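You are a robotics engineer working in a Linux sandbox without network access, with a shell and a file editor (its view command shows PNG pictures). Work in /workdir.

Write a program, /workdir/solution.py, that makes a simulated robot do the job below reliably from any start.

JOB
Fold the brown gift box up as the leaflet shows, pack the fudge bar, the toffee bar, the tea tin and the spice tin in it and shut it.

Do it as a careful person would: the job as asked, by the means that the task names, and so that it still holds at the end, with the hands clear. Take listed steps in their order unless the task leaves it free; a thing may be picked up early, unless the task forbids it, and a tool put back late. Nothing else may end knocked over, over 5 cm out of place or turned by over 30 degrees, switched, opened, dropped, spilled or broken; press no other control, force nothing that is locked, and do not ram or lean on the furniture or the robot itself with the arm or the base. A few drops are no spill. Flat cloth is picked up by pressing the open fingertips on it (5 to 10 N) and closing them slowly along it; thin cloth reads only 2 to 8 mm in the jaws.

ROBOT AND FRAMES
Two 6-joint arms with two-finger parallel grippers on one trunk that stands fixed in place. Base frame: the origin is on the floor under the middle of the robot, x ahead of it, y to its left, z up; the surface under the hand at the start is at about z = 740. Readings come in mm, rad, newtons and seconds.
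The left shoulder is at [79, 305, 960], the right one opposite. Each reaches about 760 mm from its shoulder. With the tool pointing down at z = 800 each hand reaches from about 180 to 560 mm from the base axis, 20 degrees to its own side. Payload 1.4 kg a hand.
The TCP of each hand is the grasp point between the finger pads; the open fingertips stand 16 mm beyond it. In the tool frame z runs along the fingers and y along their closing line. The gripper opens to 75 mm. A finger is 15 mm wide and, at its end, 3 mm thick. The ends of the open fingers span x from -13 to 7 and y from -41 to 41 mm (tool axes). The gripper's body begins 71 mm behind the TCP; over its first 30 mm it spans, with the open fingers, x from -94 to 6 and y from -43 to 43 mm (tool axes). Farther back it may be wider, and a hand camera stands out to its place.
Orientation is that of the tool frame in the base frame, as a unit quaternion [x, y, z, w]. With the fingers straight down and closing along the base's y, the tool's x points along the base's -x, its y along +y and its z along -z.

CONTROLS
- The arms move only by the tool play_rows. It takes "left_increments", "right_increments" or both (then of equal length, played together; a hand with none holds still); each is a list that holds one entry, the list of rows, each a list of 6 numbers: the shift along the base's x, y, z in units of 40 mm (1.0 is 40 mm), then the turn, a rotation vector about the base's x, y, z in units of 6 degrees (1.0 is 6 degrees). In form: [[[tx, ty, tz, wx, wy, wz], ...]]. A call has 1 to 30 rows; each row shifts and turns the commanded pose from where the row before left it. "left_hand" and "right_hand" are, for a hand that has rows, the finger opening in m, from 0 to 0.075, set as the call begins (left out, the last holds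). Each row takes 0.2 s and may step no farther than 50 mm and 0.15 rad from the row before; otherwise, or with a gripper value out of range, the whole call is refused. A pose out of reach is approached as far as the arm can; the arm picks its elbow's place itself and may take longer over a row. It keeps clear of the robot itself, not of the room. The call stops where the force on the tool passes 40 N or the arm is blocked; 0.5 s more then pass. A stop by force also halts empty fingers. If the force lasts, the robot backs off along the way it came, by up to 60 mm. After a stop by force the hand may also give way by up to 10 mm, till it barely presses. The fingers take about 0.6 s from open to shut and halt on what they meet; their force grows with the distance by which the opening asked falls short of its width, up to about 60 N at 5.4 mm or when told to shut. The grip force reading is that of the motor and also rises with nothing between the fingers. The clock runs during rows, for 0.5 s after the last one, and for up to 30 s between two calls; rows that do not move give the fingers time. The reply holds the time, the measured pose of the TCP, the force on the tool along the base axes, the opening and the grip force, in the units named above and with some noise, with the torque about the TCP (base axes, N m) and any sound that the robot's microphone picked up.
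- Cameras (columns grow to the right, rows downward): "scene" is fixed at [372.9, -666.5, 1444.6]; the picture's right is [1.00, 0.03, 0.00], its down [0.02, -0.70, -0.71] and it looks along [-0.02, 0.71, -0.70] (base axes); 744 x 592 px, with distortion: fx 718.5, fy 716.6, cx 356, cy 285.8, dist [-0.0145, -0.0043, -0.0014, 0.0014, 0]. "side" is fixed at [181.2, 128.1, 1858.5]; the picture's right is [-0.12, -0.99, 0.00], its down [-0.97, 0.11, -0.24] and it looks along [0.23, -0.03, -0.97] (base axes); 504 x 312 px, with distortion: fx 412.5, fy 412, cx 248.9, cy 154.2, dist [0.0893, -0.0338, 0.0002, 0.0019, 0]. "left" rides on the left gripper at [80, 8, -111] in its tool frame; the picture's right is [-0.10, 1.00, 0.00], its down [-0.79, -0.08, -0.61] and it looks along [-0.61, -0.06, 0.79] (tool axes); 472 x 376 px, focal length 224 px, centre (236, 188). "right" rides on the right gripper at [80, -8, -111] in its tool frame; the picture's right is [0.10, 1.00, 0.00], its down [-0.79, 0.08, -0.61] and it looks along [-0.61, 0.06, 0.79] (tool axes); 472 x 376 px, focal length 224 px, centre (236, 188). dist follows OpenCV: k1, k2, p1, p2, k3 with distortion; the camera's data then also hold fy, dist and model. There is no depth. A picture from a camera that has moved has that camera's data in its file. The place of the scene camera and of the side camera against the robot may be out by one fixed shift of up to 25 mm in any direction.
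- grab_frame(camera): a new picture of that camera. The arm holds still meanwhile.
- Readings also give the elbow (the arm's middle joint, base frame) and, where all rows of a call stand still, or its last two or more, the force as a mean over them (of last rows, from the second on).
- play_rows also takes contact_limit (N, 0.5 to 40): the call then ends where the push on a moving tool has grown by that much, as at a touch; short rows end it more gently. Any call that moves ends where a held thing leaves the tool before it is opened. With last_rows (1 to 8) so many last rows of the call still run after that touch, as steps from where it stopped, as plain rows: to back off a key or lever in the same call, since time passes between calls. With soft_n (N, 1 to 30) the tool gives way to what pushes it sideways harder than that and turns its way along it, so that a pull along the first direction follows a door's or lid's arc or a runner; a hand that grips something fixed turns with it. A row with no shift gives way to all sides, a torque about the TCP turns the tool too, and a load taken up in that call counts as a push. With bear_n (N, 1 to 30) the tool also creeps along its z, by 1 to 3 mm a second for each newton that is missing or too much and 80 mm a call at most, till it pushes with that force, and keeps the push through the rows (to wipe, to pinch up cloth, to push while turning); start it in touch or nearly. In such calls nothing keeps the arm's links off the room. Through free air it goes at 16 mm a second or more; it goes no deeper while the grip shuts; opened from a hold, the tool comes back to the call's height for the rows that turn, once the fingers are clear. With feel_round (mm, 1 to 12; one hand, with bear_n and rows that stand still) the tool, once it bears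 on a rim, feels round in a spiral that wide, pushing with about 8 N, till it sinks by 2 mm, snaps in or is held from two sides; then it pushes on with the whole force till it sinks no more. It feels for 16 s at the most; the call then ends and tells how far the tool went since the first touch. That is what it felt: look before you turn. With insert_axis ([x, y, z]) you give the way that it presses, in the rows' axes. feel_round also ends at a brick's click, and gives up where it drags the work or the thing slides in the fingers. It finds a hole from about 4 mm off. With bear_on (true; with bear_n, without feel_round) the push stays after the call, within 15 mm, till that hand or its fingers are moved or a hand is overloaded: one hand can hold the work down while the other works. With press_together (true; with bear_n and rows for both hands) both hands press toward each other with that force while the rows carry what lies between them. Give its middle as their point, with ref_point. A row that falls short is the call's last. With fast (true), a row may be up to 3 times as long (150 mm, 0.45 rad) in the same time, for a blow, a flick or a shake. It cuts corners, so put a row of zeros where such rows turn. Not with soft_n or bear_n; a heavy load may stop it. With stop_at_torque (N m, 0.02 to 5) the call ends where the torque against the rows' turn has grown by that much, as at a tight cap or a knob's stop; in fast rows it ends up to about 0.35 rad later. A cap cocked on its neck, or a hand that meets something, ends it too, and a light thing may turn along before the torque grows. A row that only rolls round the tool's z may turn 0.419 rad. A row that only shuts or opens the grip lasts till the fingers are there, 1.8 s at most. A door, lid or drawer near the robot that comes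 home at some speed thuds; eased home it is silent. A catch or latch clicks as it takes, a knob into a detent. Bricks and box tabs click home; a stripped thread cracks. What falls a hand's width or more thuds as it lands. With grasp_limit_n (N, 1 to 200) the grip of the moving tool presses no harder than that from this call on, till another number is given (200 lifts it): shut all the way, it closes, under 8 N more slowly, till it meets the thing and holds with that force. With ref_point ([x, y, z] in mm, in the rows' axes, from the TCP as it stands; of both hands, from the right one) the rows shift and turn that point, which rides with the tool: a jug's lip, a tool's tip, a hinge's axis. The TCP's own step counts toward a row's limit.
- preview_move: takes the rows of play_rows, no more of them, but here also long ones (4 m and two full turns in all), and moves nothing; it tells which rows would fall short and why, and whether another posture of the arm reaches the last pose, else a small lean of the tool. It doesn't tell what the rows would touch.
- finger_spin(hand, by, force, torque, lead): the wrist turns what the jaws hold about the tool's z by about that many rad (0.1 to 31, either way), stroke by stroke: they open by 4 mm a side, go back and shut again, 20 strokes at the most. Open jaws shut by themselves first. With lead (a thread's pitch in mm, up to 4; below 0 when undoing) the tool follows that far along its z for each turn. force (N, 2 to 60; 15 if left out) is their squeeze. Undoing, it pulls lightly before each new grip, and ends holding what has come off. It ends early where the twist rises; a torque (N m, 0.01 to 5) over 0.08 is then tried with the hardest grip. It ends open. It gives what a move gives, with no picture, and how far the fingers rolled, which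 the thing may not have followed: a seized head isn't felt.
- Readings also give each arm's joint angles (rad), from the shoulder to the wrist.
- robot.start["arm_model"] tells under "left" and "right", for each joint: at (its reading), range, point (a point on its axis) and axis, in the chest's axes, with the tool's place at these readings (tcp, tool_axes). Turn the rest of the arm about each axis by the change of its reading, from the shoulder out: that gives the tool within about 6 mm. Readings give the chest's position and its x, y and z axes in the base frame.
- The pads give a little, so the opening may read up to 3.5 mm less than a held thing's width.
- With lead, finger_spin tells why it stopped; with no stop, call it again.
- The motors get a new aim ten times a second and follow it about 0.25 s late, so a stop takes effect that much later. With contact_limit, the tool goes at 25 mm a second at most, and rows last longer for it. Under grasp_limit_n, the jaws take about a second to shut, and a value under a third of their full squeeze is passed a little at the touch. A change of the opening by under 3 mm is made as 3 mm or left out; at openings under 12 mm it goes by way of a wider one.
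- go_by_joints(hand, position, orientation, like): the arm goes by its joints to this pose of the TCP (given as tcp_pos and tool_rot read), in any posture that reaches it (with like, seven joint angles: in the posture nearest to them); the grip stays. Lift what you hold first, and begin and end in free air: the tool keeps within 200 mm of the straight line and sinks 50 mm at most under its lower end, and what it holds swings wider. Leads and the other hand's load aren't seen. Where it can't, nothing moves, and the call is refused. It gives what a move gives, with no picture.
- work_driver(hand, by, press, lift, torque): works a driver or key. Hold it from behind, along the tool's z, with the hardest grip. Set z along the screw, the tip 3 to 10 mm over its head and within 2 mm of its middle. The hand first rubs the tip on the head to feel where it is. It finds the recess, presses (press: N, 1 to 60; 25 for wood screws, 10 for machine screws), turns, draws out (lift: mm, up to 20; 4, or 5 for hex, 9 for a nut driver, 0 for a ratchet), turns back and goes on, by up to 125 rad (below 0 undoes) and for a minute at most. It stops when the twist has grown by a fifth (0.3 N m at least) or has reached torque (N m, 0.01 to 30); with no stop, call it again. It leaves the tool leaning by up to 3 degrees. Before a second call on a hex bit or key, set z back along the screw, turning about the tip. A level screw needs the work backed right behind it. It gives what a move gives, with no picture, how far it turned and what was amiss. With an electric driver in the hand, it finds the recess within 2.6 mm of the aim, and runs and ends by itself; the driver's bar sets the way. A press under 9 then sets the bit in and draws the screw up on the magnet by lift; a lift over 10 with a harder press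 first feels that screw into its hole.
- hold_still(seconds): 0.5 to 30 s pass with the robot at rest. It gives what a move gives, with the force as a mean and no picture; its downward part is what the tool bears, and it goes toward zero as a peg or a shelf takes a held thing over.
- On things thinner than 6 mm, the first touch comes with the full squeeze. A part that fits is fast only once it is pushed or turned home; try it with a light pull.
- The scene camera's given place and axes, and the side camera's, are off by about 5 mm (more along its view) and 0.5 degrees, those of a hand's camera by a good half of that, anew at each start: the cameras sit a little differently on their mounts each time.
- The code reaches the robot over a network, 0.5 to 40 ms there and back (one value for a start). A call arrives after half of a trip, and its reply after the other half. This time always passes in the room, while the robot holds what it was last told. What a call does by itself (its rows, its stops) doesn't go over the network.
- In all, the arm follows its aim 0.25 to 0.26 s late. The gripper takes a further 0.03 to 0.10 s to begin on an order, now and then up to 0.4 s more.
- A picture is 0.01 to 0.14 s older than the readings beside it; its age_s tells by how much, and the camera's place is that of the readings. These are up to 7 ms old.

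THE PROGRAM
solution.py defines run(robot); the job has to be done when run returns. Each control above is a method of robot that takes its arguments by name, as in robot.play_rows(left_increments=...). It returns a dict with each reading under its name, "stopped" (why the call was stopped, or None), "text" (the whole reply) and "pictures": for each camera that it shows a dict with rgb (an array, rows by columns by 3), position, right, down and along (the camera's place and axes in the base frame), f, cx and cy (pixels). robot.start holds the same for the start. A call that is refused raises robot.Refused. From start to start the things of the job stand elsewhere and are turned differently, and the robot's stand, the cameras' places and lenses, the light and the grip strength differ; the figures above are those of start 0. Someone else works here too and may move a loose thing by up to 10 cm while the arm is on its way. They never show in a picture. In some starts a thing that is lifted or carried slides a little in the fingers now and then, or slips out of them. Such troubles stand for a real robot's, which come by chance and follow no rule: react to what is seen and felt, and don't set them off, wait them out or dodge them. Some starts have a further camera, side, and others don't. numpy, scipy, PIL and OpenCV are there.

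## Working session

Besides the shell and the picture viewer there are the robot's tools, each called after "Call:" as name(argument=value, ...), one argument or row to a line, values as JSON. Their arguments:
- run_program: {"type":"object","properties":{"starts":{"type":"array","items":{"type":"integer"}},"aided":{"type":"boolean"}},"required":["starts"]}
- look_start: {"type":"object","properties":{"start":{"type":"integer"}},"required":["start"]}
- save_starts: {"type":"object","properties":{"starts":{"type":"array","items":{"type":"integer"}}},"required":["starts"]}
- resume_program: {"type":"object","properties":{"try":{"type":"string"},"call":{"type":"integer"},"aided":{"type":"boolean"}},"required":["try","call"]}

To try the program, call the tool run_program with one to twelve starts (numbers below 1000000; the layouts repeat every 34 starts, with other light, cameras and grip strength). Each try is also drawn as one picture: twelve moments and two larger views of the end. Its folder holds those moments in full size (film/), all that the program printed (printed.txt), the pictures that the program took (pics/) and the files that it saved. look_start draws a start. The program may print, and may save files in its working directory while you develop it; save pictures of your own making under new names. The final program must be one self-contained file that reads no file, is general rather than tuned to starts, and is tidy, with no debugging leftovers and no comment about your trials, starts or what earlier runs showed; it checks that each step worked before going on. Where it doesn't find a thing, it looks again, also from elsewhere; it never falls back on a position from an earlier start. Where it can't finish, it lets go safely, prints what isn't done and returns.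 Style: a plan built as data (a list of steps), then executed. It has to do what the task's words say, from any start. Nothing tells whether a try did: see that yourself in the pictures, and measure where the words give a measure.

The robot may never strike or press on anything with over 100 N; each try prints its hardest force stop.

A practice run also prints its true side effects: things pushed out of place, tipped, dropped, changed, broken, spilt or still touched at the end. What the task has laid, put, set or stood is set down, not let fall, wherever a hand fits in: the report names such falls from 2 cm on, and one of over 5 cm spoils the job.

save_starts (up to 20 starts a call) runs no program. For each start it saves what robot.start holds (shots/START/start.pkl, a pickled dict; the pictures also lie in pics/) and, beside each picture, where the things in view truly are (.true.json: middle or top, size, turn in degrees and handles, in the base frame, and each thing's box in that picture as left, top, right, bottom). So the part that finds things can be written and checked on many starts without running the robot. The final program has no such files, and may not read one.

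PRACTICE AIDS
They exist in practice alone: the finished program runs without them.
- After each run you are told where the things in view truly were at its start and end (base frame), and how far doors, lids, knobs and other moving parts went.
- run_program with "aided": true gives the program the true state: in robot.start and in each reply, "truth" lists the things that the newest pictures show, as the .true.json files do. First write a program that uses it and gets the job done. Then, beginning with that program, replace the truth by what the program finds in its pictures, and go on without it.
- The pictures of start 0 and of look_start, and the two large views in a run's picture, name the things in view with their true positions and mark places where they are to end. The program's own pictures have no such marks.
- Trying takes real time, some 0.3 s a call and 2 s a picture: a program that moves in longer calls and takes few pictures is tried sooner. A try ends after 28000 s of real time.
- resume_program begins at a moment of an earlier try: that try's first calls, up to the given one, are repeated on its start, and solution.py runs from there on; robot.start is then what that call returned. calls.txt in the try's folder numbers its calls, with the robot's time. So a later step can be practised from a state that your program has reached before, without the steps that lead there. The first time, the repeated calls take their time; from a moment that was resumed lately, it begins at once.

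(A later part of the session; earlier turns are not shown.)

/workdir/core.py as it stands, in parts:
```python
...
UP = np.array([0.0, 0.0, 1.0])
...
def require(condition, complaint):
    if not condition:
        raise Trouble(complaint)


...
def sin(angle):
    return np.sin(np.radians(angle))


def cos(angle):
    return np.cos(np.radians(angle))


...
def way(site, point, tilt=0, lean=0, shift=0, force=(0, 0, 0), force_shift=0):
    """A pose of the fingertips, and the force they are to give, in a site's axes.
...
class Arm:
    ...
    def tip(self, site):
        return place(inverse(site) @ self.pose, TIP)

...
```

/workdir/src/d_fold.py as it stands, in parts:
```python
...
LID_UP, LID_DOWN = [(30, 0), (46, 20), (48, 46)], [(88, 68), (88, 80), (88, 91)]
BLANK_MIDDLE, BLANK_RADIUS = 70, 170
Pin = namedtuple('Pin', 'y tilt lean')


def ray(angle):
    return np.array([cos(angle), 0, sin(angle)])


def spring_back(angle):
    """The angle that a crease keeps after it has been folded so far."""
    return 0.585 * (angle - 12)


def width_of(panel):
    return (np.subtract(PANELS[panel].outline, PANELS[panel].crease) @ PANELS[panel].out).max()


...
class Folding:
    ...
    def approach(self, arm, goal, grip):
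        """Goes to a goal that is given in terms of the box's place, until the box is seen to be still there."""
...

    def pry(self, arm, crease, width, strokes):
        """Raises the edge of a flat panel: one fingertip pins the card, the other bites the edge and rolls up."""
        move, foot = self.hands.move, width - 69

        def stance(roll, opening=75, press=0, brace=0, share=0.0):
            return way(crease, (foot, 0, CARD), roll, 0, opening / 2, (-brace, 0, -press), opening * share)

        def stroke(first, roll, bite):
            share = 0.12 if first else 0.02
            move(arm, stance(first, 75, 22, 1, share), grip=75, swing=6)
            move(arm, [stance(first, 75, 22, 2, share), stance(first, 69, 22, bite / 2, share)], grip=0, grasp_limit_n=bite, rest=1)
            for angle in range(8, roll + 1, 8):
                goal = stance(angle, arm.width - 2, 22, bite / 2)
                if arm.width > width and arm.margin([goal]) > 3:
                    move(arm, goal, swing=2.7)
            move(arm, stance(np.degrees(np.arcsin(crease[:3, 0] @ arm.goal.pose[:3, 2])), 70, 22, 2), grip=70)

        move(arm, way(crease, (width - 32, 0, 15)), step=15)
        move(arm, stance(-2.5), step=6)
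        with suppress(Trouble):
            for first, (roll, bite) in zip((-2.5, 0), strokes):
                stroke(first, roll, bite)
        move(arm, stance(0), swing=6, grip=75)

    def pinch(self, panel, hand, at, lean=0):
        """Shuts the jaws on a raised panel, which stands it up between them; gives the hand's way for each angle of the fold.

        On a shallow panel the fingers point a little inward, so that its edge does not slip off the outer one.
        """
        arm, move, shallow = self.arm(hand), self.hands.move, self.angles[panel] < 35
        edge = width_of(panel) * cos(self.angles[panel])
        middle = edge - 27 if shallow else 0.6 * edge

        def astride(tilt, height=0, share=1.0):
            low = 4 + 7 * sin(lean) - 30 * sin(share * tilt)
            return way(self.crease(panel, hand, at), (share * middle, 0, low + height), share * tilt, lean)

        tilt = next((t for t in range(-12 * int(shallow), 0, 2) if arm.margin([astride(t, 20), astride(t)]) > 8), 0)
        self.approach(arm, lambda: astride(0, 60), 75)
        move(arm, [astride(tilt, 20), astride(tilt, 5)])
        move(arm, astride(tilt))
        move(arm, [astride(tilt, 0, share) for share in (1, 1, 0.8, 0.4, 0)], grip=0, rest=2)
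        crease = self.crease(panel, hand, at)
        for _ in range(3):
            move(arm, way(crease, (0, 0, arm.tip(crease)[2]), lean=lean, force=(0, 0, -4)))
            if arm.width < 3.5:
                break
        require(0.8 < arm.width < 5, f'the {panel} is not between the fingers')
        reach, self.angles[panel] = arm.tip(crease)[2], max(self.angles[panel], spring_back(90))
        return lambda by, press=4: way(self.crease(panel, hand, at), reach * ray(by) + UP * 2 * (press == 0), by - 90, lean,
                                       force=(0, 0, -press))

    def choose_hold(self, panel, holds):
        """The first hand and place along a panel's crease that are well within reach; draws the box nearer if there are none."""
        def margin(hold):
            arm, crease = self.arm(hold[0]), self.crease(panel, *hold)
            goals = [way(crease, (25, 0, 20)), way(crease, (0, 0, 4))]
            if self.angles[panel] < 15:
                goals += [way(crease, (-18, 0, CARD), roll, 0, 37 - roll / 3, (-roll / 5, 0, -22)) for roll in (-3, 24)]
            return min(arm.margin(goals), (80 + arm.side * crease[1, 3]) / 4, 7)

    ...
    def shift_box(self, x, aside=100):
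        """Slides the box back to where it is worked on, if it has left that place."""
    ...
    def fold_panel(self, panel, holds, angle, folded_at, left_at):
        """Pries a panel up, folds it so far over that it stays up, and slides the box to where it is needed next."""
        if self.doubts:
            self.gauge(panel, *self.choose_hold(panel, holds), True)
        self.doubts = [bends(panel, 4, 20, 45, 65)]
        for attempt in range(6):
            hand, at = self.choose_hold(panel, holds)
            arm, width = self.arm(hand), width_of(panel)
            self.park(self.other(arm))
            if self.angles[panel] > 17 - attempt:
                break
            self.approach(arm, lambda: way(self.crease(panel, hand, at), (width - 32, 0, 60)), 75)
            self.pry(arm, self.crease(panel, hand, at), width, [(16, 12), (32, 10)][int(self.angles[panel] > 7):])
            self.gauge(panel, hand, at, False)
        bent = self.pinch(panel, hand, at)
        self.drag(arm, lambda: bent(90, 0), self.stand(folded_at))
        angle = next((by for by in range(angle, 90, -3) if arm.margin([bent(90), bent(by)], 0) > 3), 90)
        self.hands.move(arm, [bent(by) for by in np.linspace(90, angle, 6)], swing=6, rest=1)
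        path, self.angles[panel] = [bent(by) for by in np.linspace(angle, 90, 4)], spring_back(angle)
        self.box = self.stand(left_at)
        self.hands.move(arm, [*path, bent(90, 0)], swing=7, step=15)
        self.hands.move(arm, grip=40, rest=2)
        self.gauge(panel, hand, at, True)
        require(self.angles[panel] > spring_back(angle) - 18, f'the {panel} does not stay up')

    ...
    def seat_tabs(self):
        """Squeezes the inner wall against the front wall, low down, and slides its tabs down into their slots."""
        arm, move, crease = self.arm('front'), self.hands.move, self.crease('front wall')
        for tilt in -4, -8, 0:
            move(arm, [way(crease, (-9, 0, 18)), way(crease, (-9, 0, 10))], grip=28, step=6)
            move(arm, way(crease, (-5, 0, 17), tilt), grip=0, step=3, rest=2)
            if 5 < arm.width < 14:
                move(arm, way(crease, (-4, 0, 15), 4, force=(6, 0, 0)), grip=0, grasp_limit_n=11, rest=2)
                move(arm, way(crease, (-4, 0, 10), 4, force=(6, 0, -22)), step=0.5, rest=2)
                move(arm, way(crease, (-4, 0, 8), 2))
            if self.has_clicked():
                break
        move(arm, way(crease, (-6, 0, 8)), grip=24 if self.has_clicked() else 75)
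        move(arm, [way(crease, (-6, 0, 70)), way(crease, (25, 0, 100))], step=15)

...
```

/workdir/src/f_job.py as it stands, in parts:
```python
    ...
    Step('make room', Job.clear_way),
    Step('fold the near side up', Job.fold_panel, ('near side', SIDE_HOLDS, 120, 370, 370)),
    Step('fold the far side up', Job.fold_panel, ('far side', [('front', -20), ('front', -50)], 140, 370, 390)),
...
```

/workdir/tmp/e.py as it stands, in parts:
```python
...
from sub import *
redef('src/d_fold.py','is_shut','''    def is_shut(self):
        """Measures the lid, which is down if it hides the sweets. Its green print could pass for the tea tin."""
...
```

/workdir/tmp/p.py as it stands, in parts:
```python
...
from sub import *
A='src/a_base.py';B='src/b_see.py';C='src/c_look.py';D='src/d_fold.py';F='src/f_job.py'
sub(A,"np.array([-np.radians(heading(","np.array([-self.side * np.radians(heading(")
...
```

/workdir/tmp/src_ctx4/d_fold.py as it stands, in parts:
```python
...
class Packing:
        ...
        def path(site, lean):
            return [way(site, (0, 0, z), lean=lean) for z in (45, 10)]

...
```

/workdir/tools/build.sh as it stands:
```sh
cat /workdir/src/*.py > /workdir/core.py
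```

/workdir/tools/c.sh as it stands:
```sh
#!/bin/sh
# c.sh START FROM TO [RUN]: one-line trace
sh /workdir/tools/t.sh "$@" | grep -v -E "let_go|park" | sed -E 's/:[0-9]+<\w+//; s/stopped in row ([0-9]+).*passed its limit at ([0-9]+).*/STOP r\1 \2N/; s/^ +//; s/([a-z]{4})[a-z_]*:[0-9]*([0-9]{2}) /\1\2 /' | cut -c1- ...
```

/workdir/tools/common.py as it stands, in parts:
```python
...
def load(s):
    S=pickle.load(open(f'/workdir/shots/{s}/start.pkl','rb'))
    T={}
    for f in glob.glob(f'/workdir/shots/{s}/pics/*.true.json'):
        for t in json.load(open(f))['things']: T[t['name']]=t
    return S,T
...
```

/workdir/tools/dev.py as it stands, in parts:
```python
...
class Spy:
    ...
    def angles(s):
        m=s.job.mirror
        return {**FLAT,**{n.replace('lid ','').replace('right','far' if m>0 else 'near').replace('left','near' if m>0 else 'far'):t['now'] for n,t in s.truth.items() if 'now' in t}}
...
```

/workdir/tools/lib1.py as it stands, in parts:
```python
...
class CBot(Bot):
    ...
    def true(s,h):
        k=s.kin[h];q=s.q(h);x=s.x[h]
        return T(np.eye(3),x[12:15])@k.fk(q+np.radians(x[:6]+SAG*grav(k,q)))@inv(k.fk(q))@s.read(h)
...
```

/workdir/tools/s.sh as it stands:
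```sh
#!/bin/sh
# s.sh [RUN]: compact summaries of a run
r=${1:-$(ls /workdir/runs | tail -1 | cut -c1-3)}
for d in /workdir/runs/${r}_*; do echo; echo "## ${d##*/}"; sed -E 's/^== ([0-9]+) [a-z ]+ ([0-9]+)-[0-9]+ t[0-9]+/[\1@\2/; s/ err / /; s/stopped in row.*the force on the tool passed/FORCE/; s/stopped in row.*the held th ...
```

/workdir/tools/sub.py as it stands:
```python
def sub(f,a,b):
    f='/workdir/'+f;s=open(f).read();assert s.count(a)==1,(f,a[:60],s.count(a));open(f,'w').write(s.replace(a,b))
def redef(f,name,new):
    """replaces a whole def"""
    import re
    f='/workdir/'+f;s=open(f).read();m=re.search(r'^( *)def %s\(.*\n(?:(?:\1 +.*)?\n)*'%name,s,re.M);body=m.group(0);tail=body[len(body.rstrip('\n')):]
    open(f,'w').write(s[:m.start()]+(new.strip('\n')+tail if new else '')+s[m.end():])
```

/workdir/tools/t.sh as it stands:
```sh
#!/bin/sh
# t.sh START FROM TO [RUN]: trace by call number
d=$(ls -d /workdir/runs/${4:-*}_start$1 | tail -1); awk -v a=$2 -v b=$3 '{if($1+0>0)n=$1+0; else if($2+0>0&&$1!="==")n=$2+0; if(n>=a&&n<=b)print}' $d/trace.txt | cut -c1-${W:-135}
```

```bash
cd /workdir; W=110 sh tools/s.sh 053 | sed 's/|\[[0-9]*@[0-9]*\( [a-zA-Z]*:[0-9]*\)*//g' | cut -c1-900; sh tools/c.sh 114 60 135 053 | cut -c1-3500
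```

```text
## 053_start107
gauge 0,0,0 mirror 1.0 0,0,0,2,1,-1 0,0,0,3,-1,-1|!! 489 pack the toffee bar: the toffee bar is not between the fingers|DONE|
## 053_start109
gauge -1,0,0 mirror 1.0 0,0,-1,0,0,3 0,0,0,-2,-1,-1|look 165 approach 7,0,0|287 seat_tab:1146 r e1,-1,-2 F2,1,1 w10 iw:110 FORCE its limit at 59 N (the readings are from after the stop);|!! 289 lock the front wall: the right hand was held up|look 300 inspect 3,-2,1 FW 97/90 wt 90/70 iw 90/109|look 303 inspect 1,-4,1 FW 53/90 wt 4/70 iw 8/109|DONE fw:93|
## 053_start110
gauge -2,1,0 mirror 1.0 0,0,-1,0,3,3 1,0,-1,3,2,-3|454 press_ov:1048 l e1,0,0 F0,0,2 w0 nw:172 FORCE its limit at 40 N (the readings are from after the stop); th|!! 456 square the wings: the left hand was held up|DONE nw:99 fw:94|
## 053_start111
gauge -1,0,0 mirror -1.0 0,0,-1,-1,0,2 0,-1,0,-3,2,0|290 seat_tab:1146 l e3,-1,-3 F1,0,1 w13 iw:107 FORCE its limit at 47 N (the readings are from after the stop);|!! 292 lock the front wall: the left hand was held up|look 303 inspect 2,0,0 FW 90/90 wt 90/76 iw 90/103|look 306 inspect 1,1,0 FW 89/90 wt 90/76 iw 90/103|look 309 inspect 2,-1,0 FW 64/90 wt 55/76 iw 47/103|DONE|
## 053_start112
gauge 0,0,0 mirror 1.0 0,-1,0,-5,-2,-2 0,0,-1,0,0,-1|look 212 approach -7,1,0|look 345 gauge:993 -1,0,0 fw 21/29|look 382 gauge:993 -1,2,-1 flap 20/29|DONE wt:86 nw:95 fw:97|
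## 053_start113
gauge 0,1,0 mirror -1.0 0,0,0,1,0,5 0,0,0,2,2,3|!! 458 fold the back wall up: the back wall does not stay up|DONE|
## 053_start114
gauge -1,-1,-1 mirror -1.0 0,0,0,1,-1,1 0,0,0,0,2,3|67 stroke:867 l e-1,2,5 F0,0,1 w62  FORCE its limit at 40 N (the readings are from after the stop); the comman|!! 196 fold the far side up: the far side is not between the fingers|199 let_go:1417 r e0,-1,0 F2,1,0 w75 B:(176,201,-154,151) heard: thud, thud|look 206 inspect 164,-103,156 fs 16/15|look 209 gauge:993 164,-103,156 fs 16/15|!! 209 fold the far side up: the box does not look as it should|look 219 inspect 164,-103,155 fs 16/15|look 222 gauge:993 164,-103,155 fs 16/15|!! 222 fold the far side up: the box does not look as it should|look 232 inspect 165,-103,155 fs 16/15|look 235 gauge:993 165,-103,155 fs 16/15|!! 235 fold the far side up: the box does not look as it should|
## 053_start116
gauge 0,0,0 mirror -1.0 0,-1,0,0,0,0 0,0,0,-2,0,-1|look 108 gauge:993 0,0,0 ns 19/26|DONE|
60 pry:875 l e-1,0,0 F3,-2,2 w74 |61 stro66 l e-2,-2,0 F0,-1,23 w74 |62 stro67 l e-2,-1,1 F-6,5,22 w67 B:(457,65,-37,0)|63 stro71 l e-5,2,2 F-6,4,21 w66 ns:15|64 stro71 l e-6,3,2 F-7,5,21 w65 ns:26|65 stro72 l e-3,0,2 F-1,-1,18 w69 ns:6|66 stro66 l e-1,-1,1 F-1,-1,19 w75 |67 stro67 l e-1,2,5 F0,0,1 w62  STOP r3 40N|70 pry:879 l e0,0,0 F2,-2,0 w75 |71 gaug92 l e0,0,1 F3,-2,-1 w75 |look 73 gaug93 err 0,-1,1 ns 7/8|74 approach l e-1,1,-2 F2,-2,2 w75 |look 76 approach err 0,0,1|77 pry:874 l e0,0,0 F0,-1,2 w75 |78 pry:875 l e-2,0,0 F0,-2,6 w75 |79 stro66 l e-2,-1,0 F-1,-3,24 w75 |80 stro67 l e-1,-2,1 F-10,5,21 w65 ns:9|81 stro71 l e-5,2,1 F-8,5,22 w64 ns:24|82 stro71 l e-7,3,2 F-6,4,21 w61 ns:34|83 stro72 l e-4,1,2 F2,0,18 w69 ns:12|84 stro66 l e-3,0,2 F0,-2,20 w75 |85 stro67 l e-2,-1,1 F-5,4,23 w63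 |86 stro71 l e-7,3,2 F-6,5,22 w60 ns:23|87 stro71 l e-9,5,3 F-5,4,21 w57 ns:33|88 stro71 l e-12,7,3 F-4,2,16 w47 B:(462,59,-38,0)|89 stro72 l e-13,7,4 F3,-1,19 w69 ns:12|90 pry:879 l e-5,5,2 F5,-4,-2 w75 |91 gaug92 l e1,2,1 F-2,1,1 w75 |look 93 gaug93 err 0,-1,0 ns 10/12|94 approach l e-2,1,-2 F0,1,1 w75 |look 96 approach err 0,1,0|97 pry:874 l e-2,2,-1 F0,-1,2 w75 |98 pry:875 l e-1,1,0 F2,-2,4 w75 |99 stro66 l e-1,0,0 F-1,-1,25 w75 |100 stro67 l e1,-3,1 F-6,5,22 w64 |101 stro71 l e-3,2,1 F-3,4,20 w59 B:(465,57,-38,0) ns:26|102 stro71 l e-7,4,1 F-2,4,20 w50 B:(468,52,-39,0) ns:32|103 stro72 l e-8,4,3 F2,-2,18 w69 ns:15|104 pry:879 l e-6,5,2 F4,-3,-2 w75 |105 gaug92 l e-3,2,-2 F-8,6,-2 w75 |look 107 gaug93 err 0,0,1 ns 12/15|108 approach l e-3,0,-3 F-2,0,2 w75 |look 110 approach err 0,0,1|111 pry:874 l e-1,-1,-2 F0,0,2 w75 |112 pry:875 l e-1,0,0 F-1,-1,6 w75 |113 stro66 l e-1,-1,0 F-2,-1,24 w75 |114 stro67 l e0,-3,1 F-4,3,22 w65 |115 stro71 l e-4,1,1 F-5,3,22 w60 ns:30|116 stro71 l e-8,4,2 F-5,3,21 w54 B:(471,49,-39,0) ns:38|117 stro71 l e-11,6,3 F-7,5,20 w51 ns:45|118 stro72 l e-9,4,4 F3,-2,18 w69 ns:18|119 pry:879 l e-5,5,2 F3,-4,0 w75 B:(474,48,-39,0)|120 gaug92 l e-1,1,-2 F-7,6,-1 w75 |look 122 gaug93 err 0,1,0 ns 14/18|123 approach l e-1,1,-3 F0,0,0 w75 |look 125 approach err 0,0,0|126 pinc96 l e1,0,2 F0,-2,2 w75 |127 pinc97 l e-1,0,-2 F-1,0,3 w75 |128 pinc98 l e26,-15,39 F-4,2,14 w2 B:(502,32,-40,0) ns:84|129 pinc01 l e14,-8,0 F-1,1,0 w2 B:(489,40,-40,0) ns:87|130 drag51 l e7,-1,3 F4,-2,-1 w2 B:(377,100,0,2)|131 fold14 l e2,1,0 F-3,1,3 w2 B:(374,101,0,0) ns:119|132 fold17 l e3,2,1 F2,-1,-1 w2 ns:89|133 fold18 l e3,2,2 F2,0,-1 w40 B:(377,102,0,0) ns:61|134 gaug92 l e2,3,2 F0,0,-2 w40 |135 gaug92 l e3,2,-1 F-3,3,0 w75 |
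```

```bash
cd /workdir && sh tools/c.sh 114 138 200 053 | sed 's/ F[-0-9,]* / /g;s/ stro[0-9]* l//g' | cut -c1-2800; echo; sh tools/c.sh 109 283 288 053; sh tools/c.sh 109 310 345 053 | tr '|' '\n' | grep seat | tr '\n' '|'; echo; sh tools/c.sh 111 286 291 053;sh tools/c.sh 111 310 345 053 | tr '|' '\n' | grep seat | tr '\n' '|'; echo; sh tools/c.sh 113 447 458 053
```

```text
139 approach l e3,2,0 w75 |look 141 approach err 0,1,0|142 pry:874 l e2,2,0 w75 |143 pry:875 l e0,-2,3 w75 |144 e1,-3,1 w74 |145 e3,-5,1 w67 |146 e5,-6,2 w66 fs:16|147 e6,-7,3 w64 fs:27|148 e7,-6,3 w69 fs:8|149 e5,-4,1 w75 |150 e4,-6,2 w63 |151 e7,-6,2 w60 fs:19|152 e10,-7,3 w57 fs:29|153 e10,-9,3 w47 B:(368,101,0,0)|154 e12,-8,4 w69 fs:13|155 pry:879 l e-3,1,-1 w75 |156 gaug92 l e-1,0,1 w75 |look 158 gaug93 err 0,-2,1 fs 13/13|159 approach l e-1,-3,1 w75 |look 161 approach err 0,0,1|162 pry:874 l e-2,-2,1 w75 |163 pry:875 l e1,-1,2 w75 |164 e1,-3,1 w74 |165 e2,-4,1 w66 |166 e4,-4,1 w62 fs:28|167 e7,-6,2 w54 B:(362,100,0,0) fs:34|168 e6,-9,3 w47 B:(353,98,0,0)|169 e9,-8,4 w70 fs:14|170 pry:879 l e-2,1,-1 w74 |171 gaug92 l e-2,0,1 w74 |look 173 gaug93 err 0,-2,1 fs 14/14|174 approach l e0,0,1 w74 |look 176 approach err 0,-1,1|177 pry:874 l e0,-1,1 w74 |178 pry:875 l e0,-1,2 w74 |179 e1,-2,0 w74 |180 e2,-4,1 w64 |181 e6,-4,2 w58 fs:29|182 e8,-6,2 w47 B:(343,96,0,0) fs:33|183 e10,-6,3 w69 fs:15|184 pry:879 l e-2,3,-1 w75 |185 gaug92 l e-1,1,0 w75 |look 187 gaug93 err 0,-1,0 fs 16/15|188 approach l e-3,1,-4 w75 |look 190 approach err -1,0,0|191 pinc96 l e0,1,2 w75 |192 pinc97 l e0,1,2 w75 |193 pinc98 l e15,0,23 w6 B:(316,97,1,0) fs:34|194 pinc01 l e3,2,0 w6 B:(303,98,1,0)|195 pinc01 l e2,2,0 w6 |196 pinc01 l e2,2,1 w6 |!! 196 fold the far side up: the far side is not between the fingers|


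283 roll36 r e1,-8,2 F0,2,4 w50 wt:98 iw:59 ns:90|284 seat42 r e0,1,11 F0,-1,5 w28 iw:53|285 seat43 r e0,-2,4 F2,-2,3 w12 wt:72 iw:102|286 seat45 r e1,-4,7 F-3,1,4 w13 wt:69|287 seat46 r e1,-1,-2 F2,1,1 w10 iw:110 STOP r12 59N|

311 seat42 r e-1,1,0 F0,-1,2 w28 |312 seat43 r e0,-1,-7 F5,5,-2 w9 B:(388,-90,0,0) iw:113|313 seat45 r e1,-2,-5 F-2,3,0 w10 |314 seat46 r e2,-2,-4 F-1,4,21 w10 wt:80 iw:101|315 seat47 r e-1,-1,-5 F2,1,0 w9 |316 seat50 r e1,1,0 F4,2,-1 w24 |317 seat51 r e0,0,0 F0,1,-2 w24 |
286 roll36 l e1,7,0 F-3,-1,3 w50 wt:98 iw:60|287 seat42 l e2,-1,8 F-1,2,4 w28 iw:55|288 seat43 l e2,1,2 F3,2,-1 w13 wt:74 iw:98|289 seat45 l e3,3,5 F-3,-2,2 w14 wt:71 iw:101|290 seat46 l e3,-1,-3 F1,0,1 w13 iw:107 STOP r12 47N|

317 seat42 l e0,-1,0 F1,0,1 w28 iw:100|318 seat43 l e0,3,-7 F5,-4,-4 w9 |319 seat45 l e1,4,-5 F-3,-1,-1 w10 |320 seat46 l e3,3,-5 F2,-3,20 w10 |321 seat47 l e1,2,-5 F6,-2,0 w9 |322 seat50 l e-1,0,-1 F3,-2,-2 w24 |323 seat51 l e0,-1,0 F0,-1,-1 w24 |
look 448 approach err 0,0,0|449 grip67 l e-2,1,-2 F0,0,3 w40 |450 grip68 l e-1,2,-2 F0,-1,3 w2 B:(382,100,0,0)|451 rais89 l e0,-6,-7 F-2,3,2 w2 B:(384,145,0,0)|452 rais90 l e11,-10,20 F-1,4,14 w2 B:(395,85,0,1)|453 rais92 l e15,-14,20 F-1,5,6 w2 B:(399,8,0,3)|454 rais93 l e10,-7,7 F1,2,1 w40 B:(399,8,0,0)|455 over64 l e-1,0,2 F-1,0,-2 w40 |456 over64 l e-2,2,0 F-4,4,0 w0 |look 458 inspect err 1,1,0 BW 1/-0|!! 458 fold the back wall up: the back wall does not stay up|
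```

```bash
cd /workdir && sed -n '/^193 /,/^201 /p' runs/053_start114/trace.txt | cut -c1-200; ls runs/053_start114/film; sed -n '191,201p' runs/053_start114/calls.txt | cut -c1-150
```

```text
193 pinch:898 l e15,0,23 F4,-2,5 w6 B:(316,97,1,0) fs:34
194 pinch:901 l e3,2,0 F4,-2,0 w6 B:(303,98,1,0)
195 pinch:901 l e2,2,0 F-4,3,2 w6 
196 pinch:901 l e2,2,1 F-1,2,1 w6 
!! 196 fold the far side up: the far side is not between the fingers
197 let_go:1417 l e-1,2,1 F0,0,-2 w75 B:(302,98,1,17) fs:15
198 let_go:1418 l e-1,2,-1 F-1,-1,-2 w75 B:(242,104,-83,88)
199 let_go:1417 r e0,-1,0 F2,1,0 w75 B:(176,201,-154,151) heard: thud, thud
200 let_go:1418 r e-1,1,1 F-1,1,-2 w75 
201 park:845<let_go l e1,2,2 F3,0,1 w75 
00_0s.png
01_28s.png
02_67s.png
03_103s.png
04_134s.png
05_170s.png
06_206s.png
07_249s.png
08_289s.png
09_305s.png
10_321s.png
11_338s.png
191 268.9 s play_rows
192 269.6 s play_rows
193 276.4 s play_rows
194 277.3 s play_rows
195 278.1 s play_rows
196 278.9 s play_rows
197 280.0 s play_rows
198 281.6 s play_rows
199 282.7 s play_rows
200 284.2 s play_rows
201 287.2 s play_rows
```

```bash
cd /workdir; cat > tmp/bx.py <<'E'
import re,glob
for f in sorted(glob.glob('/workdir/runs/05[0-9]_*/trace.txt')):
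    x=None;o=[];step=0;last='';ang={};n=0
    for l in open(f):
        m=re.match(r'== (\d+)',l)
        if m:
            step=int(m.group(1))+1;n=0
        m=re.search(r'B:\((\d+),',l);old=x
        if m:x=int(m.group(1))
        w=l.split();who=w[1].split(':')[0] if len(w)>1 else ''
        if who=='pry' and last=='stroke':n+=1
        if step in(4,12) and who=='pinch':
            if last!='pinch':o.append(f"| {step} n{n} a{ang.get('fs' if step==4 else 'fw')} {old}")
            if m:o.append(str(x))
        if w and w[0].isdigit():ang.update(re.findall(r' (\w\w):(-?\d+)',l))
        last=who
    print(f.split('/')[3][1:].replace('_start','/'),*o)
E
python tmp/bx.py; python - <<'E'
import json,glob
o=[]
for k in range(34):
    xs={}
    for f in glob.glob(f'/workdir/shots/{k}/pics/*.true.json'):
        d=json.load(open(f));d=d if isinstance(d,list) else d.get('things',d)
        for t in d:
            if t['name'].endswith(('bar','tin','box')):xs[t['name']]=t['centre'][0]
    o.append(f"{k}:{min(xs.values()):.0f}/{xs.get('brown gift box',0):.0f}/{max(xs.values()):.0f}")
print(*o)
E
```

```text
50/13 | 4 n0 a20 360 355 352 | 12 n0 a24 388 399 392
50/23 | 4 n0 a22 352 346 | 12 n0 a28 389 390 385
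50/32 | 4 n0 a21 366 360 | 12 n0 a22 377 373
50/6 | 4 n0 a18 364 358 | 12 n0 a28 390 409 399
51/38 | 4 n0 a16 367 361 | 4 n0 a72 384 | 4 n0 a72 385 | 12 n0 a26 384 399 392
51/49 | 4 n0 a19 363 360 356 | 12 n0 a23 384 389 384
51/51 | 4 n0 a19 377 373 370 | 12 n0 a26 387 403 394
51/55 | 4 n0 a20 380 376 | 12 n0 a29 386 403 393
51/60
51/62 | 4 n0 a26 366 374 366 | 12 n0 a26 387 401 391
52/63 | 4 n1 a16 374 364 | 12 n1 a27 385 401 388
52/68 | 4 n1 a18 370 367 361 | 12 n2 a25 374 378
52/69 | 4 n3 a19 364 359 | 12 n2 a27 365 379 372
52/70 | 4 n2 a24 366 372 | 12 n1 a28 389 406 389
52/71 | 4 n2 a18 363 321 318 | 4 n3 a19 312 309 | 12 n1 a18 381 378 373
52/94 | 4 n2 a24 363 359 | 12 n1 a24 386 395 385
53/107 | 4 n3 a20 357 342 | 12 n1 a24 388 378
53/109 | 4 n2 a22 368 355 | 12 n1 a26 384 374
53/110 | 4 n3 a27 349 334 | 12 n1 a28 384 381
53/111 | 4 n2 a30 375 | 12 n1 a28 390 385
53/112 | 4 n2 a18 369 356 | 12 n1 a29 390 404 398
53/113 | 4 n2 a24 377 364 | 12 n1 a22 382 372
53/114 | 4 n3 a15 343 316 303
53/116 | 4 n2 a22 367 353 | 12 n1 a29 386 384
0:342/383/575 1:434/458/677 2:268/421/523 3:231/462/506 4:339/339/523 5:409/489/551 6:266/408/543 7:407/481/610 8:390/443/482 9:439/439/572 10:316/396/525 11:282/453/453 12:460/460/711 13:365/456/650 14:279/468/551 15:390/549/615 16:334/434/492 17:279/385/385 18:315/452/564 19:361/469/586 20:346/459/557 21:367/532/700 22:440/440/589 23:370/448/633 24:227/443/443 25:347/471/666 26:336/348/555 27:358/421/613 28:387/527/545 29:394/509/601 30:366/481/684 31:267/443/526 32:337/392/591 33:212/447/447
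```

View /workdir/runs/053_start114/film/07_249s.png

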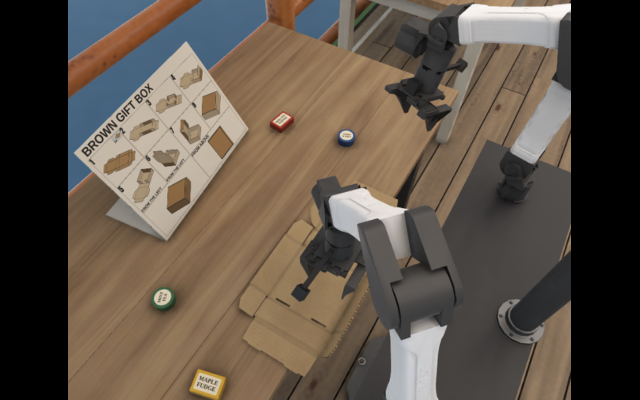

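```bash
cd /workdir && export OMP_NUM_THREADS=1 && python - <<'E'
import sys;sys.path.insert(0,'tools')
from sub import *
f='src/d_fold.py'
redef(f,'pinch','''
    def pinch(self, panel, hand, at, lean=0):
        """Shuts the jaws on a raised panel, which stands it up between them; gives the hand's way for each angle of the fold.

        On a shallow panel the fingers point a little inward, so that its edge does not slip off the outer one.
        """
        arm, move, shallow = self.arm(hand), self.hands.move, self.angles[panel] < 35
        edge = width_of(panel) * cos(self.angles[panel])
        middle, end = (edge - 26, edge - 26) if shallow else (0.6 * edge, 0)

        def astride(tilt, height=0, share=1.0):
            low = 4 + 7 * sin(lean) - 30 * sin(share * tilt)
            return way(self.crease(panel, hand, at), (end + share * (middle - end), 0, low + height), share * tilt, lean)

        tilt = next((t for t in range(-10 if shallow else 0, 0, 2) if arm.margin([astride(t, 20), astride(t)]) > 6), 0)
        self.approach(arm, lambda: astride(0, 60), 75)
        move(arm, [astride(tilt, 20), astride(tilt, 5)])
        move(arm, astride(tilt))
        move(arm, [astride(tilt, 0, share) for share in (1, 1, 0.8, 0.4, 0)], grip=0, rest=2)
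        crease = self.crease(panel, hand, at)
        for _ in range(2):
            if arm.width > 3.5:
                move(arm, way(crease, (end, 0, arm.tip(crease)[2]), lean=lean, force=(0, 0, -2)))
        require(0.8 < arm.width < 5, f'the {panel} is not between the fingers')
        move(arm, way(crease, (0, 0, arm.tip(crease)[2]), lean=lean, force=(0, 0, -4)))
        reach, self.angles[panel] = arm.tip(crease)[2], max(self.angles[panel], spring_back(90))
        return lambda by, press=4: way(self.crease(panel, hand, at), reach * ray(by) + UP * 2 * (press == 0), by - 90, lean,
                                       force=(0, 0, -press))
''')
sub(f,"if arm.width > width and arm.margin","if arm.width > width - 9 and arm.margin")
sub(f,"""        for attempt in range(6):
            hand, at = self.choose_hold(panel, holds)
""","""        for attempt in range(6):
            if self.angles['near side'] > 35 and self.box[0, 3] < NEAREST_STAND:
                self.shift_box(378)
            hand, at = self.choose_hold(panel, holds)
""")
sub(f,"""            self.pry(arm, self.crease(panel, hand, at), width, [(16, 12), (32, 10)][int(self.angles[panel] > 7):])
""","""            strokes = [(16, 12), (32, 10)] if self.angles[panel] < 7 else [(40, 10)]
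            self.pry(arm, self.crease(panel, hand, at), width, strokes, min(22 + 3 * attempt, 28))
""")
sub(f,"BLANK_MIDDLE, BLANK_RADIUS = 70, 170\n","BLANK_MIDDLE, BLANK_RADIUS = 70, 170\nNEAREST_STAND = 360\n")
sub(f,"def pry(self, arm, crease, width, strokes):","def pry(self, arm, crease, width, strokes, load):")
sub(f,"""            move(arm, stance(first, 75, 22, 1, share), grip=75, swing=6)
            move(arm, [stance(first, 75, 22, 2, share), stance(first, 69, 22, bite / 2, share)],""","""            move(arm, stance(first, 75, load, 1, share), grip=75, swing=6)
            move(arm, [stance(first, 75, load, 2, share), stance(first, 69, load, bite / 2, share)],""")
sub(f,"arm.width - 2, 22, bite / 2)","arm.width - 2, load, bite / 2)")
sub(f,"[:3, 2])), 70, 22, 2), grip=70)","[:3, 2])), 70, load, 2), grip=70)")
sub(f,"        for tilt in -4, -8, 0:\n","        for tilt, widest in (-4, 11), (-8, 12), (0, 14), (-8, 14):\n")
sub(f,"if 5 < arm.width < 14:","if 5 < arm.width < widest:")
sub('src/f_job.py',"SIDE_HOLDS, 120, 370, 370","SIDE_HOLDS, 120, 375, 380")
E
sh tools/build.sh; grep -h "FORCE\|passed its limit" runs/05*/sum.txt | cut -c1-90 | grep -v seat; sh tools/c.sh 110 448 455 053; sh tools/c.sh 70 428 435 052; grep -h "^== [239] " runs/053_start{114,109,111}/sum.txt
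```

```text
87 pry:862 l e-2,3,7 F8,-4,2 w59 B:(484,64,-14,0) ns:16 stopped in row 3 (left hand): the 
75 pry:862 r e-6,-7,6 F0,0,1 w62  stopped in row 3 (right hand): the force on the tool pas
96 pry:862 r e-12,-9,3 F-1,-1,2 w56 B:(393,-77,44,0) ns:8 stopped in row 3 (right hand): t
591 swing_li:1156 l e1,-2,57 F3,-1,2 w70  stopped in row 16 (left hand): the force on the 
162 stroke:865 l e24,-8,14 F2,0,0 w47 B:(367,97,1,0) fs:15 stopped in row 3 (left hand): t
434 press_ov:1029 r e5,3,1 F0,1,2 w0 nw:172 stopped in row 2 (right hand): the force on th
71 stroke:865 r e-11,-8,9 F0,0,1 w62 ns:10 stopped in row 3 (right hand): the force on the
454 press_ov:1048 l e1,0,0 F0,0,2 w0 nw:172 stopped in row 2 (left hand): the force on the
67 stroke:867 l e-1,2,5 F0,0,1 w62  stopped in row 3 (left hand): the force on the tool pa
look 449 approach err 2,0,0|450 pres43 l e-2,2,-1 F-1,0,2 w0 |451 pres44 l e-3,2,-1 F-4,0,3 w0 nw:133|452 pres48 l e0,3,-4 F-7,1,3 w0 nw:144|453 pres48 l e2,2,-7 F-5,0,5 w0 nw:162|454 pres48 l e1,0,0 F0,0,2 w0 nw:172 STOP r2 40N|

look 429 approach err 1,0,-1|430 pres24 r e-1,0,1 F0,0,2 w0 |431 pres25 r e2,0,0 F-6,0,3 w0 nw:136|432 pres29 r e4,1,-1 F-6,0,4 w0 nw:148|433 pres29 r e5,1,-4 F-4,0,4 w0 nw:163|434 pres29 r e5,3,1 F0,1,2 w0 nw:172 STOP r2 40N|

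== 2 make room 41-54 t107
== 3 fold near side up 55-137 t206 ns:61
== 2 make room 39-51 t100
== 3 fold near side up 52-102 t162 ns:60
== 9 start front wall 258-273 t393 FW:27 ns:88
== 2 make room 43-67 t122
== 3 fold near side up 68-105 t171 ns:60
== 9 start front wall 261-276 t405 FW:26 ns:89
```

Call:
run_program(
  starts=[114,118,120,121,122,124,126,127,129,132,133,135],
  aided=true,
)

```text
start 114: the program ran to its end; ended at 811 s after 566 calls; force stops 2, the hardest at 40 N; side effects: none; picture: runs/054_start114/film.png
truly, at the start (base frame, mm): brown gift box middle [460.0, 65.0, 741.0], turned 143.0 degrees; fudge bar middle [502.0, 307.0, 751.0], turned 139.0 degrees; brown gift box inside top [459.0, 64.0, 743.0], turned 143.0 degrees; toffee bar middle [712.0, -298.0, 751.0], turned -97.0 degrees; tea tin middle [628.0, 309.0, 751.0], turned -63.0 degrees; spice tin middle [515.0, -340.0, 751.0], turned 26.0 degrees; brown gift box right front ear middle [437.0, 215.0, 741.0], turned to -0.0 degrees (shut 90.0, open 0.0); brown gift box lid flap middle [279.0, -173.0, 741.0], turned to 0.0 degrees (shut 90.0, open 0.0); brown gift box left lid wing middle [413.0, -160.0, 741.0], turned to 0.0 degrees (shut 90.0, open 0.0); brown gift box right side middle [373.0, 132.0, 741.0], turned to -0.0 degrees (shut 90.0, open 0.0)
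truly, at the end (base frame, mm): brown gift box middle [387.0, 31.0, 741.0], turned -179.0 degrees; fudge bar middle [427.0, 400.0, 751.0], turned -164.0 degrees; brown gift box inside top [387.0, 30.0, 743.0], turned -179.0 degrees; toffee bar middle [809.0, -291.0, 751.0], turned -98.0 degrees; tea tin middle [628.0, 309.0, 751.0], turned -63.0 degrees; spice tin middle [515.0, -340.0, 751.0], turned 26.0 degrees; brown gift box lid flap middle [390.0, -214.0, 865.0], turned to 69.0 degrees (shut 90.0, open 0.0); brown gift box right lid wing middle [311.0, -148.0, 825.0], turned to 93.0 degrees (shut 90.0, open 0.0); brown gift box lid middle [389.0, -155.0, 806.0], turned to -0.4 degrees (shut 90.0, open 0.0); brown gift box left lid wing middle [467.0, -147.0, 825.0], turned to 94.2 degrees (shut 90.0, open 0.0); brown gift box wall top middle [386.0, 107.0, 793.0], turned to 89.5 degrees (shut 90.0, open 0.0); brown gift box right front ear middle [332.0, 107.0, 767.0], turned to 89.6 degrees (shut 90.0, open 0.0); brown gift box front wall middle [386.0, 111.0, 767.0], turned to 89.4 degrees (shut 90.0, open 0.0); brown gift box inner wall middle [386.0, 104.0, 767.0], turned to 89.7 degrees (shut 90.0, open 0.0); brown gift box left front ear middle [441.0, 108.0, 767.0], turned to 89.6 degrees (shut 90.0, open 0.0); brown gift box back wall middle [388.0, -70.0, 755.0], turned to 31.4 degrees (shut 90.0, open 0.0)
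truly, parts that move: brown gift box right front ear turns from 90 (shut) to 0 (open) degrees: -0 at the start, -76.3 to 170.9 on the way, 89.6 at the end; brown gift box lid flap turns from 90 (shut) to 0 (open) degrees: 0 at the start, 0 to 134 on the way, 69 at the end; brown gift box left lid wing turns from 90 (shut) to 0 (open) degrees: 0 at the start, 0 to 172 on the way, 94.2 at the end; brown gift box right side turns from 90 (shut) to 0 (open) degrees: -0 at the start, -0 to 160.5 on the way, 90.4 at the end; brown gift box wall top turns from 90 (shut) to 0 (open) degrees: -0 at the start, -0.1 to 98.1 on the way, 89.5 at the end; brown gift box front wall turns from 90 (shut) to 0 (open) degrees: -0 at the start, -0 to 90.5 on the way, 89.4 at the end; brown gift box inner wall turns from 90 (shut) to 0 (open) degrees: -0 at the start, -0.1 to 104.1 on the way, 89.7 at the end; brown gift box right back ear turns from 90 (shut) to 0 (open) degrees: 0 at the start, -76.3 to 168.7 on the way, 85.9 at the end

start 118: the program ran to its end; ended at 1021 s after 646 calls; force stops 1, the hardest at 40 N; side effects: none; picture: runs/054_start118/film.png
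truly, at the start (base frame, mm): brown gift box middle [434.0, -24.0, 741.0], turned -7.0 degrees; fudge bar middle [488.0, 325.0, 751.0], turned 163.0 degrees; brown gift box inside top [434.0, -22.0, 743.0], turned -7.0 degrees; toffee bar middle [454.0, -302.0, 751.0], turned -47.0 degrees; tea tin middle [492.0, 403.0, 751.0], turned -104.0 degrees; spice tin middle [334.0, -289.0, 751.0], turned -165.0 degrees; brown gift box left lid wing middle [359.0, 193.0, 741.0], turned to 0.0 degrees (shut 90.0, open 0.0); brown gift box lid middle [457.0, 179.0, 741.0], turned to 0.0 degrees (shut 90.0, open 0.0); brown gift box left back ear middle [337.0, 92.0, 741.0], turned to 0.0 degrees (shut 90.0, open 0.0); brown gift box lid flap middle [468.0, 273.0, 741.0], turned to 0.0 degrees (shut 90.0, open 0.0); brown gift box back wall middle [446.0, 80.0, 741.0], turned to -0.0 degrees (shut 90.0, open 0.0); brown gift box right lid wing middle [556.0, 171.0, 741.0], turned to 0.0 degrees (shut 90.0, open 0.0); brown gift box left side middle [325.0, -11.0, 741.0], turned to -0.0 degrees (shut 90.0, open 0.0); brown gift box right back ear middle [554.0, 67.0, 741.0], turned to 0.0 degrees (shut 90.0, open 0.0); brown gift box right side middle [543.0, -37.0, 741.0], turned to -0.0 degrees (shut 90.0, open 0.0); brown gift box left front ear middle [313.0, -116.0, 741.0], turned to -0.0 degrees (shut 90.0, open 0.0)
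truly, at the end (base frame, mm): brown gift box middle [388.0, -43.0, 741.0], turned 1.0 degrees; fudge bar middle [418.0, -7.0, 754.0], turned 90.0 degrees; brown gift box inside top [388.0, -41.0, 743.0], turned 1.0 degrees; toffee bar middle [348.0, -68.0, 754.0], turned 91.0 degrees; tea tin middle [349.0, -3.0, 754.0], turned 152.0 degrees; spice tin middle [421.0, -73.0, 754.0], turned -71.0 degrees; brown gift box wall top middle [389.0, -119.0, 792.0], turned to 92.6 degrees (shut 90.0, open 0.0); brown gift box left front ear middle [334.0, -119.0, 767.0], turned to 89.6 degrees (shut 90.0, open 0.0); brown gift box lid flap middle [389.0, -110.0, 784.0], turned to 90.5 degrees (shut 90.0, open 0.0); brown gift box front wall middle [389.0, -122.0, 767.0], turned to 89.5 degrees (shut 90.0, open 0.0); brown gift box inner wall middle [389.0, -115.0, 767.0], turned to 86.6 degrees (shut 90.0, open 0.0); brown gift box right front ear middle [444.0, -118.0, 767.0], turned to 89.6 degrees (shut 90.0, open 0.0); brown gift box lid middle [388.0, -35.0, 799.0], turned to 88.1 degrees (shut 90.0, open 0.0); brown gift box left lid wing middle [309.0, -41.0, 779.0], turned to 92.2 degrees (shut 90.0, open 0.0); brown gift box left side middle [304.0, -44.0, 767.0], turned to 89.7 degrees (shut 90.0, open 0.0); brown gift box left back ear middle [332.0, 33.0, 767.0], turned to 89.4 degrees (shut 90.0, open 0.0)
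truly, parts that move: brown gift box left lid wing turns from 90 (shut) to 0 (open) degrees: 0 at the start, 0 to 172 on the way, 92.2 at the end; brown gift box lid turns from 90 (shut) to 0 (open) degrees: 0 at the start, -1.5 to 94.1 on the way, 88.1 at the end; brown gift box left back ear turns from 90 (shut) to 0 (open) degrees: 0 at the start, -78.2 to 169.3 on the way, 89.4 at the end; brown gift box lid flap turns from 90 (shut) to 0 (open) degrees: 0 at the start, 0 to 148.2 on the way, 90.5 at the end; brown gift box back wall turns from 90 (shut) to 0 (open) degrees: -0 at the start, -1.8 to 90.5 on the way, 87.2 at the end; brown gift box right lid wing turns from 90 (shut) to 0 (open) degrees: 0 at the start, 0 to 172 on the way, 88.9 at the end; brown gift box left side turns from 90 (shut) to 0 (open) degrees: -0 at the start, -0 to 161.1 on the way, 89.7 at the end; brown gift box right back ear turns from 90 (shut) to 0 (open) degrees: 0 at the start, -76.4 to 165.8 on the way, 89.4 at the end

start 120: the program ran to its end; ended at 890 s after 603 calls; force stops 0; side effects: none; picture: runs/054_start120/film.png
truly, at the start (base frame, mm): brown gift box middle [452.0, -73.0, 741.0], turned -165.0 degrees; fudge bar middle [564.0, 143.0, 751.0], turned -55.0 degrees; brown gift box inside top [452.0, -75.0, 743.0], turned -165.0 degrees; toffee bar middle [315.0, -590.0, 751.0], turned -63.0 degrees; tea tin middle [370.0, 235.0, 751.0], turned -39.0 degrees; spice tin middle [342.0, -382.0, 751.0], turned -20.0 degrees; brown gift box right front ear middle [318.0, -1.0, 741.0], turned to -0.0 degrees (shut 90.0, open 0.0); brown gift box right lid wing middle [411.0, -300.0, 741.0], turned to 0.0 degrees (shut 90.0, open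 0.0); brown gift box right back ear middle [374.0, -203.0, 741.0], turned to 0.0 degrees (shut 90.0, open 0.0); brown gift box inner wall middle [409.0, 83.0, 741.0], turned to -0.0 degrees (shut 90.0, open 0.0); brown gift box wall top middle [416.0, 55.0, 741.0], turned to -0.0 degrees (shut 90.0, open 0.0); brown gift box front wall middle [424.0, 28.0, 741.0], turned to -0.0 degrees (shut 90.0, open 0.0); brown gift box right side middle [346.0, -103.0, 741.0], turned to -0.0 degrees (shut 90.0, open 0.0); brown gift box lid middle [506.0, -270.0, 741.0], turned to 0.0 degrees (shut 90.0, open 0.0); brown gift box back wall middle [480.0, -174.0, 741.0], turned to -0.0 degrees (shut 90.0, open 0.0); brown gift box lid flap middle [531.0, -362.0, 741.0], turned to 0.0 degrees (shut 90.0, open 0.0)
truly, at the end (base frame, mm): brown gift box middle [383.0, 35.0, 741.0], turned -180.0 degrees; fudge bar middle [343.0, 67.0, 754.0], turned -90.0 degrees; brown gift box inside top [383.0, 34.0, 743.0], turned -180.0 degrees; toffee bar middle [417.0, 3.0, 754.0], turned 90.0 degrees; tea tin middle [415.0, 74.0, 754.0], turned -108.0 degrees; spice tin middle [345.0, -5.0, 754.0], turned 79.0 degrees; brown gift box wall top middle [382.0, 112.0, 793.0], turned to 90.1 degrees (shut 90.0, open 0.0); brown gift box right front ear middle [328.0, 111.0, 767.0], turned to 89.6 degrees (shut 90.0, open 0.0); brown gift box front wall middle [382.0, 115.0, 767.0], turned to 89.4 degrees (shut 90.0, open 0.0); brown gift box lid flap middle [382.0, 103.0, 774.0], turned to 87.9 degrees (shut 90.0, open 0.0); brown gift box inner wall middle [382.0, 108.0, 767.0], turned to 89.1 degrees (shut 90.0, open 0.0); brown gift box left front ear middle [437.0, 112.0, 767.0], turned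 to 89.6 degrees (shut 90.0, open 0.0); brown gift box lid middle [383.0, 28.0, 794.0], turned to 91.7 degrees (shut 90.0, open 0.0); brown gift box right back ear middle [328.0, -41.0, 767.0], turned to 89.5 degrees (shut 90.0, open 0.0); brown gift box back wall middle [384.0, -45.0, 767.0], turned to 87.5 degrees (shut 90.0, open 0.0); brown gift box right lid wing middle [304.0, 31.0, 774.0], turned to 92.5 degrees (shut 90.0, open 0.0)
truly, parts that move: brown gift box right front ear turns from 90 (shut) to 0 (open) degrees: -0 at the start, -74.5 to 170 on the way, 89.6 at the end; brown gift box right lid wing turns from 90 (shut) to 0 (open) degrees: 0 at the start, 0 to 172 on the way, 92.5 at the end; brown gift box right back ear turns from 90 (shut) to 0 (open) degrees: 0 at the start, -74.5 to 170.4 on the way, 89.5 at the end; brown gift box inner wall turns from 90 (shut) to 0 (open) degrees: -0 at the start, -0 to 108.3 on the way, 89.1 at the end; brown gift box wall top turns from 90 (shut) to 0 (open) degrees: -0 at the start, -0.1 to 97.9 on the way, 90.1 at the end; brown gift box front wall turns from 90 (shut) to 0 (open) degrees: -0 at the start, -0 to 90.5 on the way, 89.4 at the end; brown gift box right side turns from 90 (shut) to 0 (open) degrees: -0 at the start, -0 to 160 on the way, 90.5 at the end; brown gift box lid turns from 90 (shut) to 0 (open) degrees: 0 at the start, -2.2 to 92.1 on the way, 91.7 at the end

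start 121: the program ran to its end; ended at 952 s after 655 calls; force stops 2, the hardest at 40 N; side effects: none; picture: runs/054_start121/film.png
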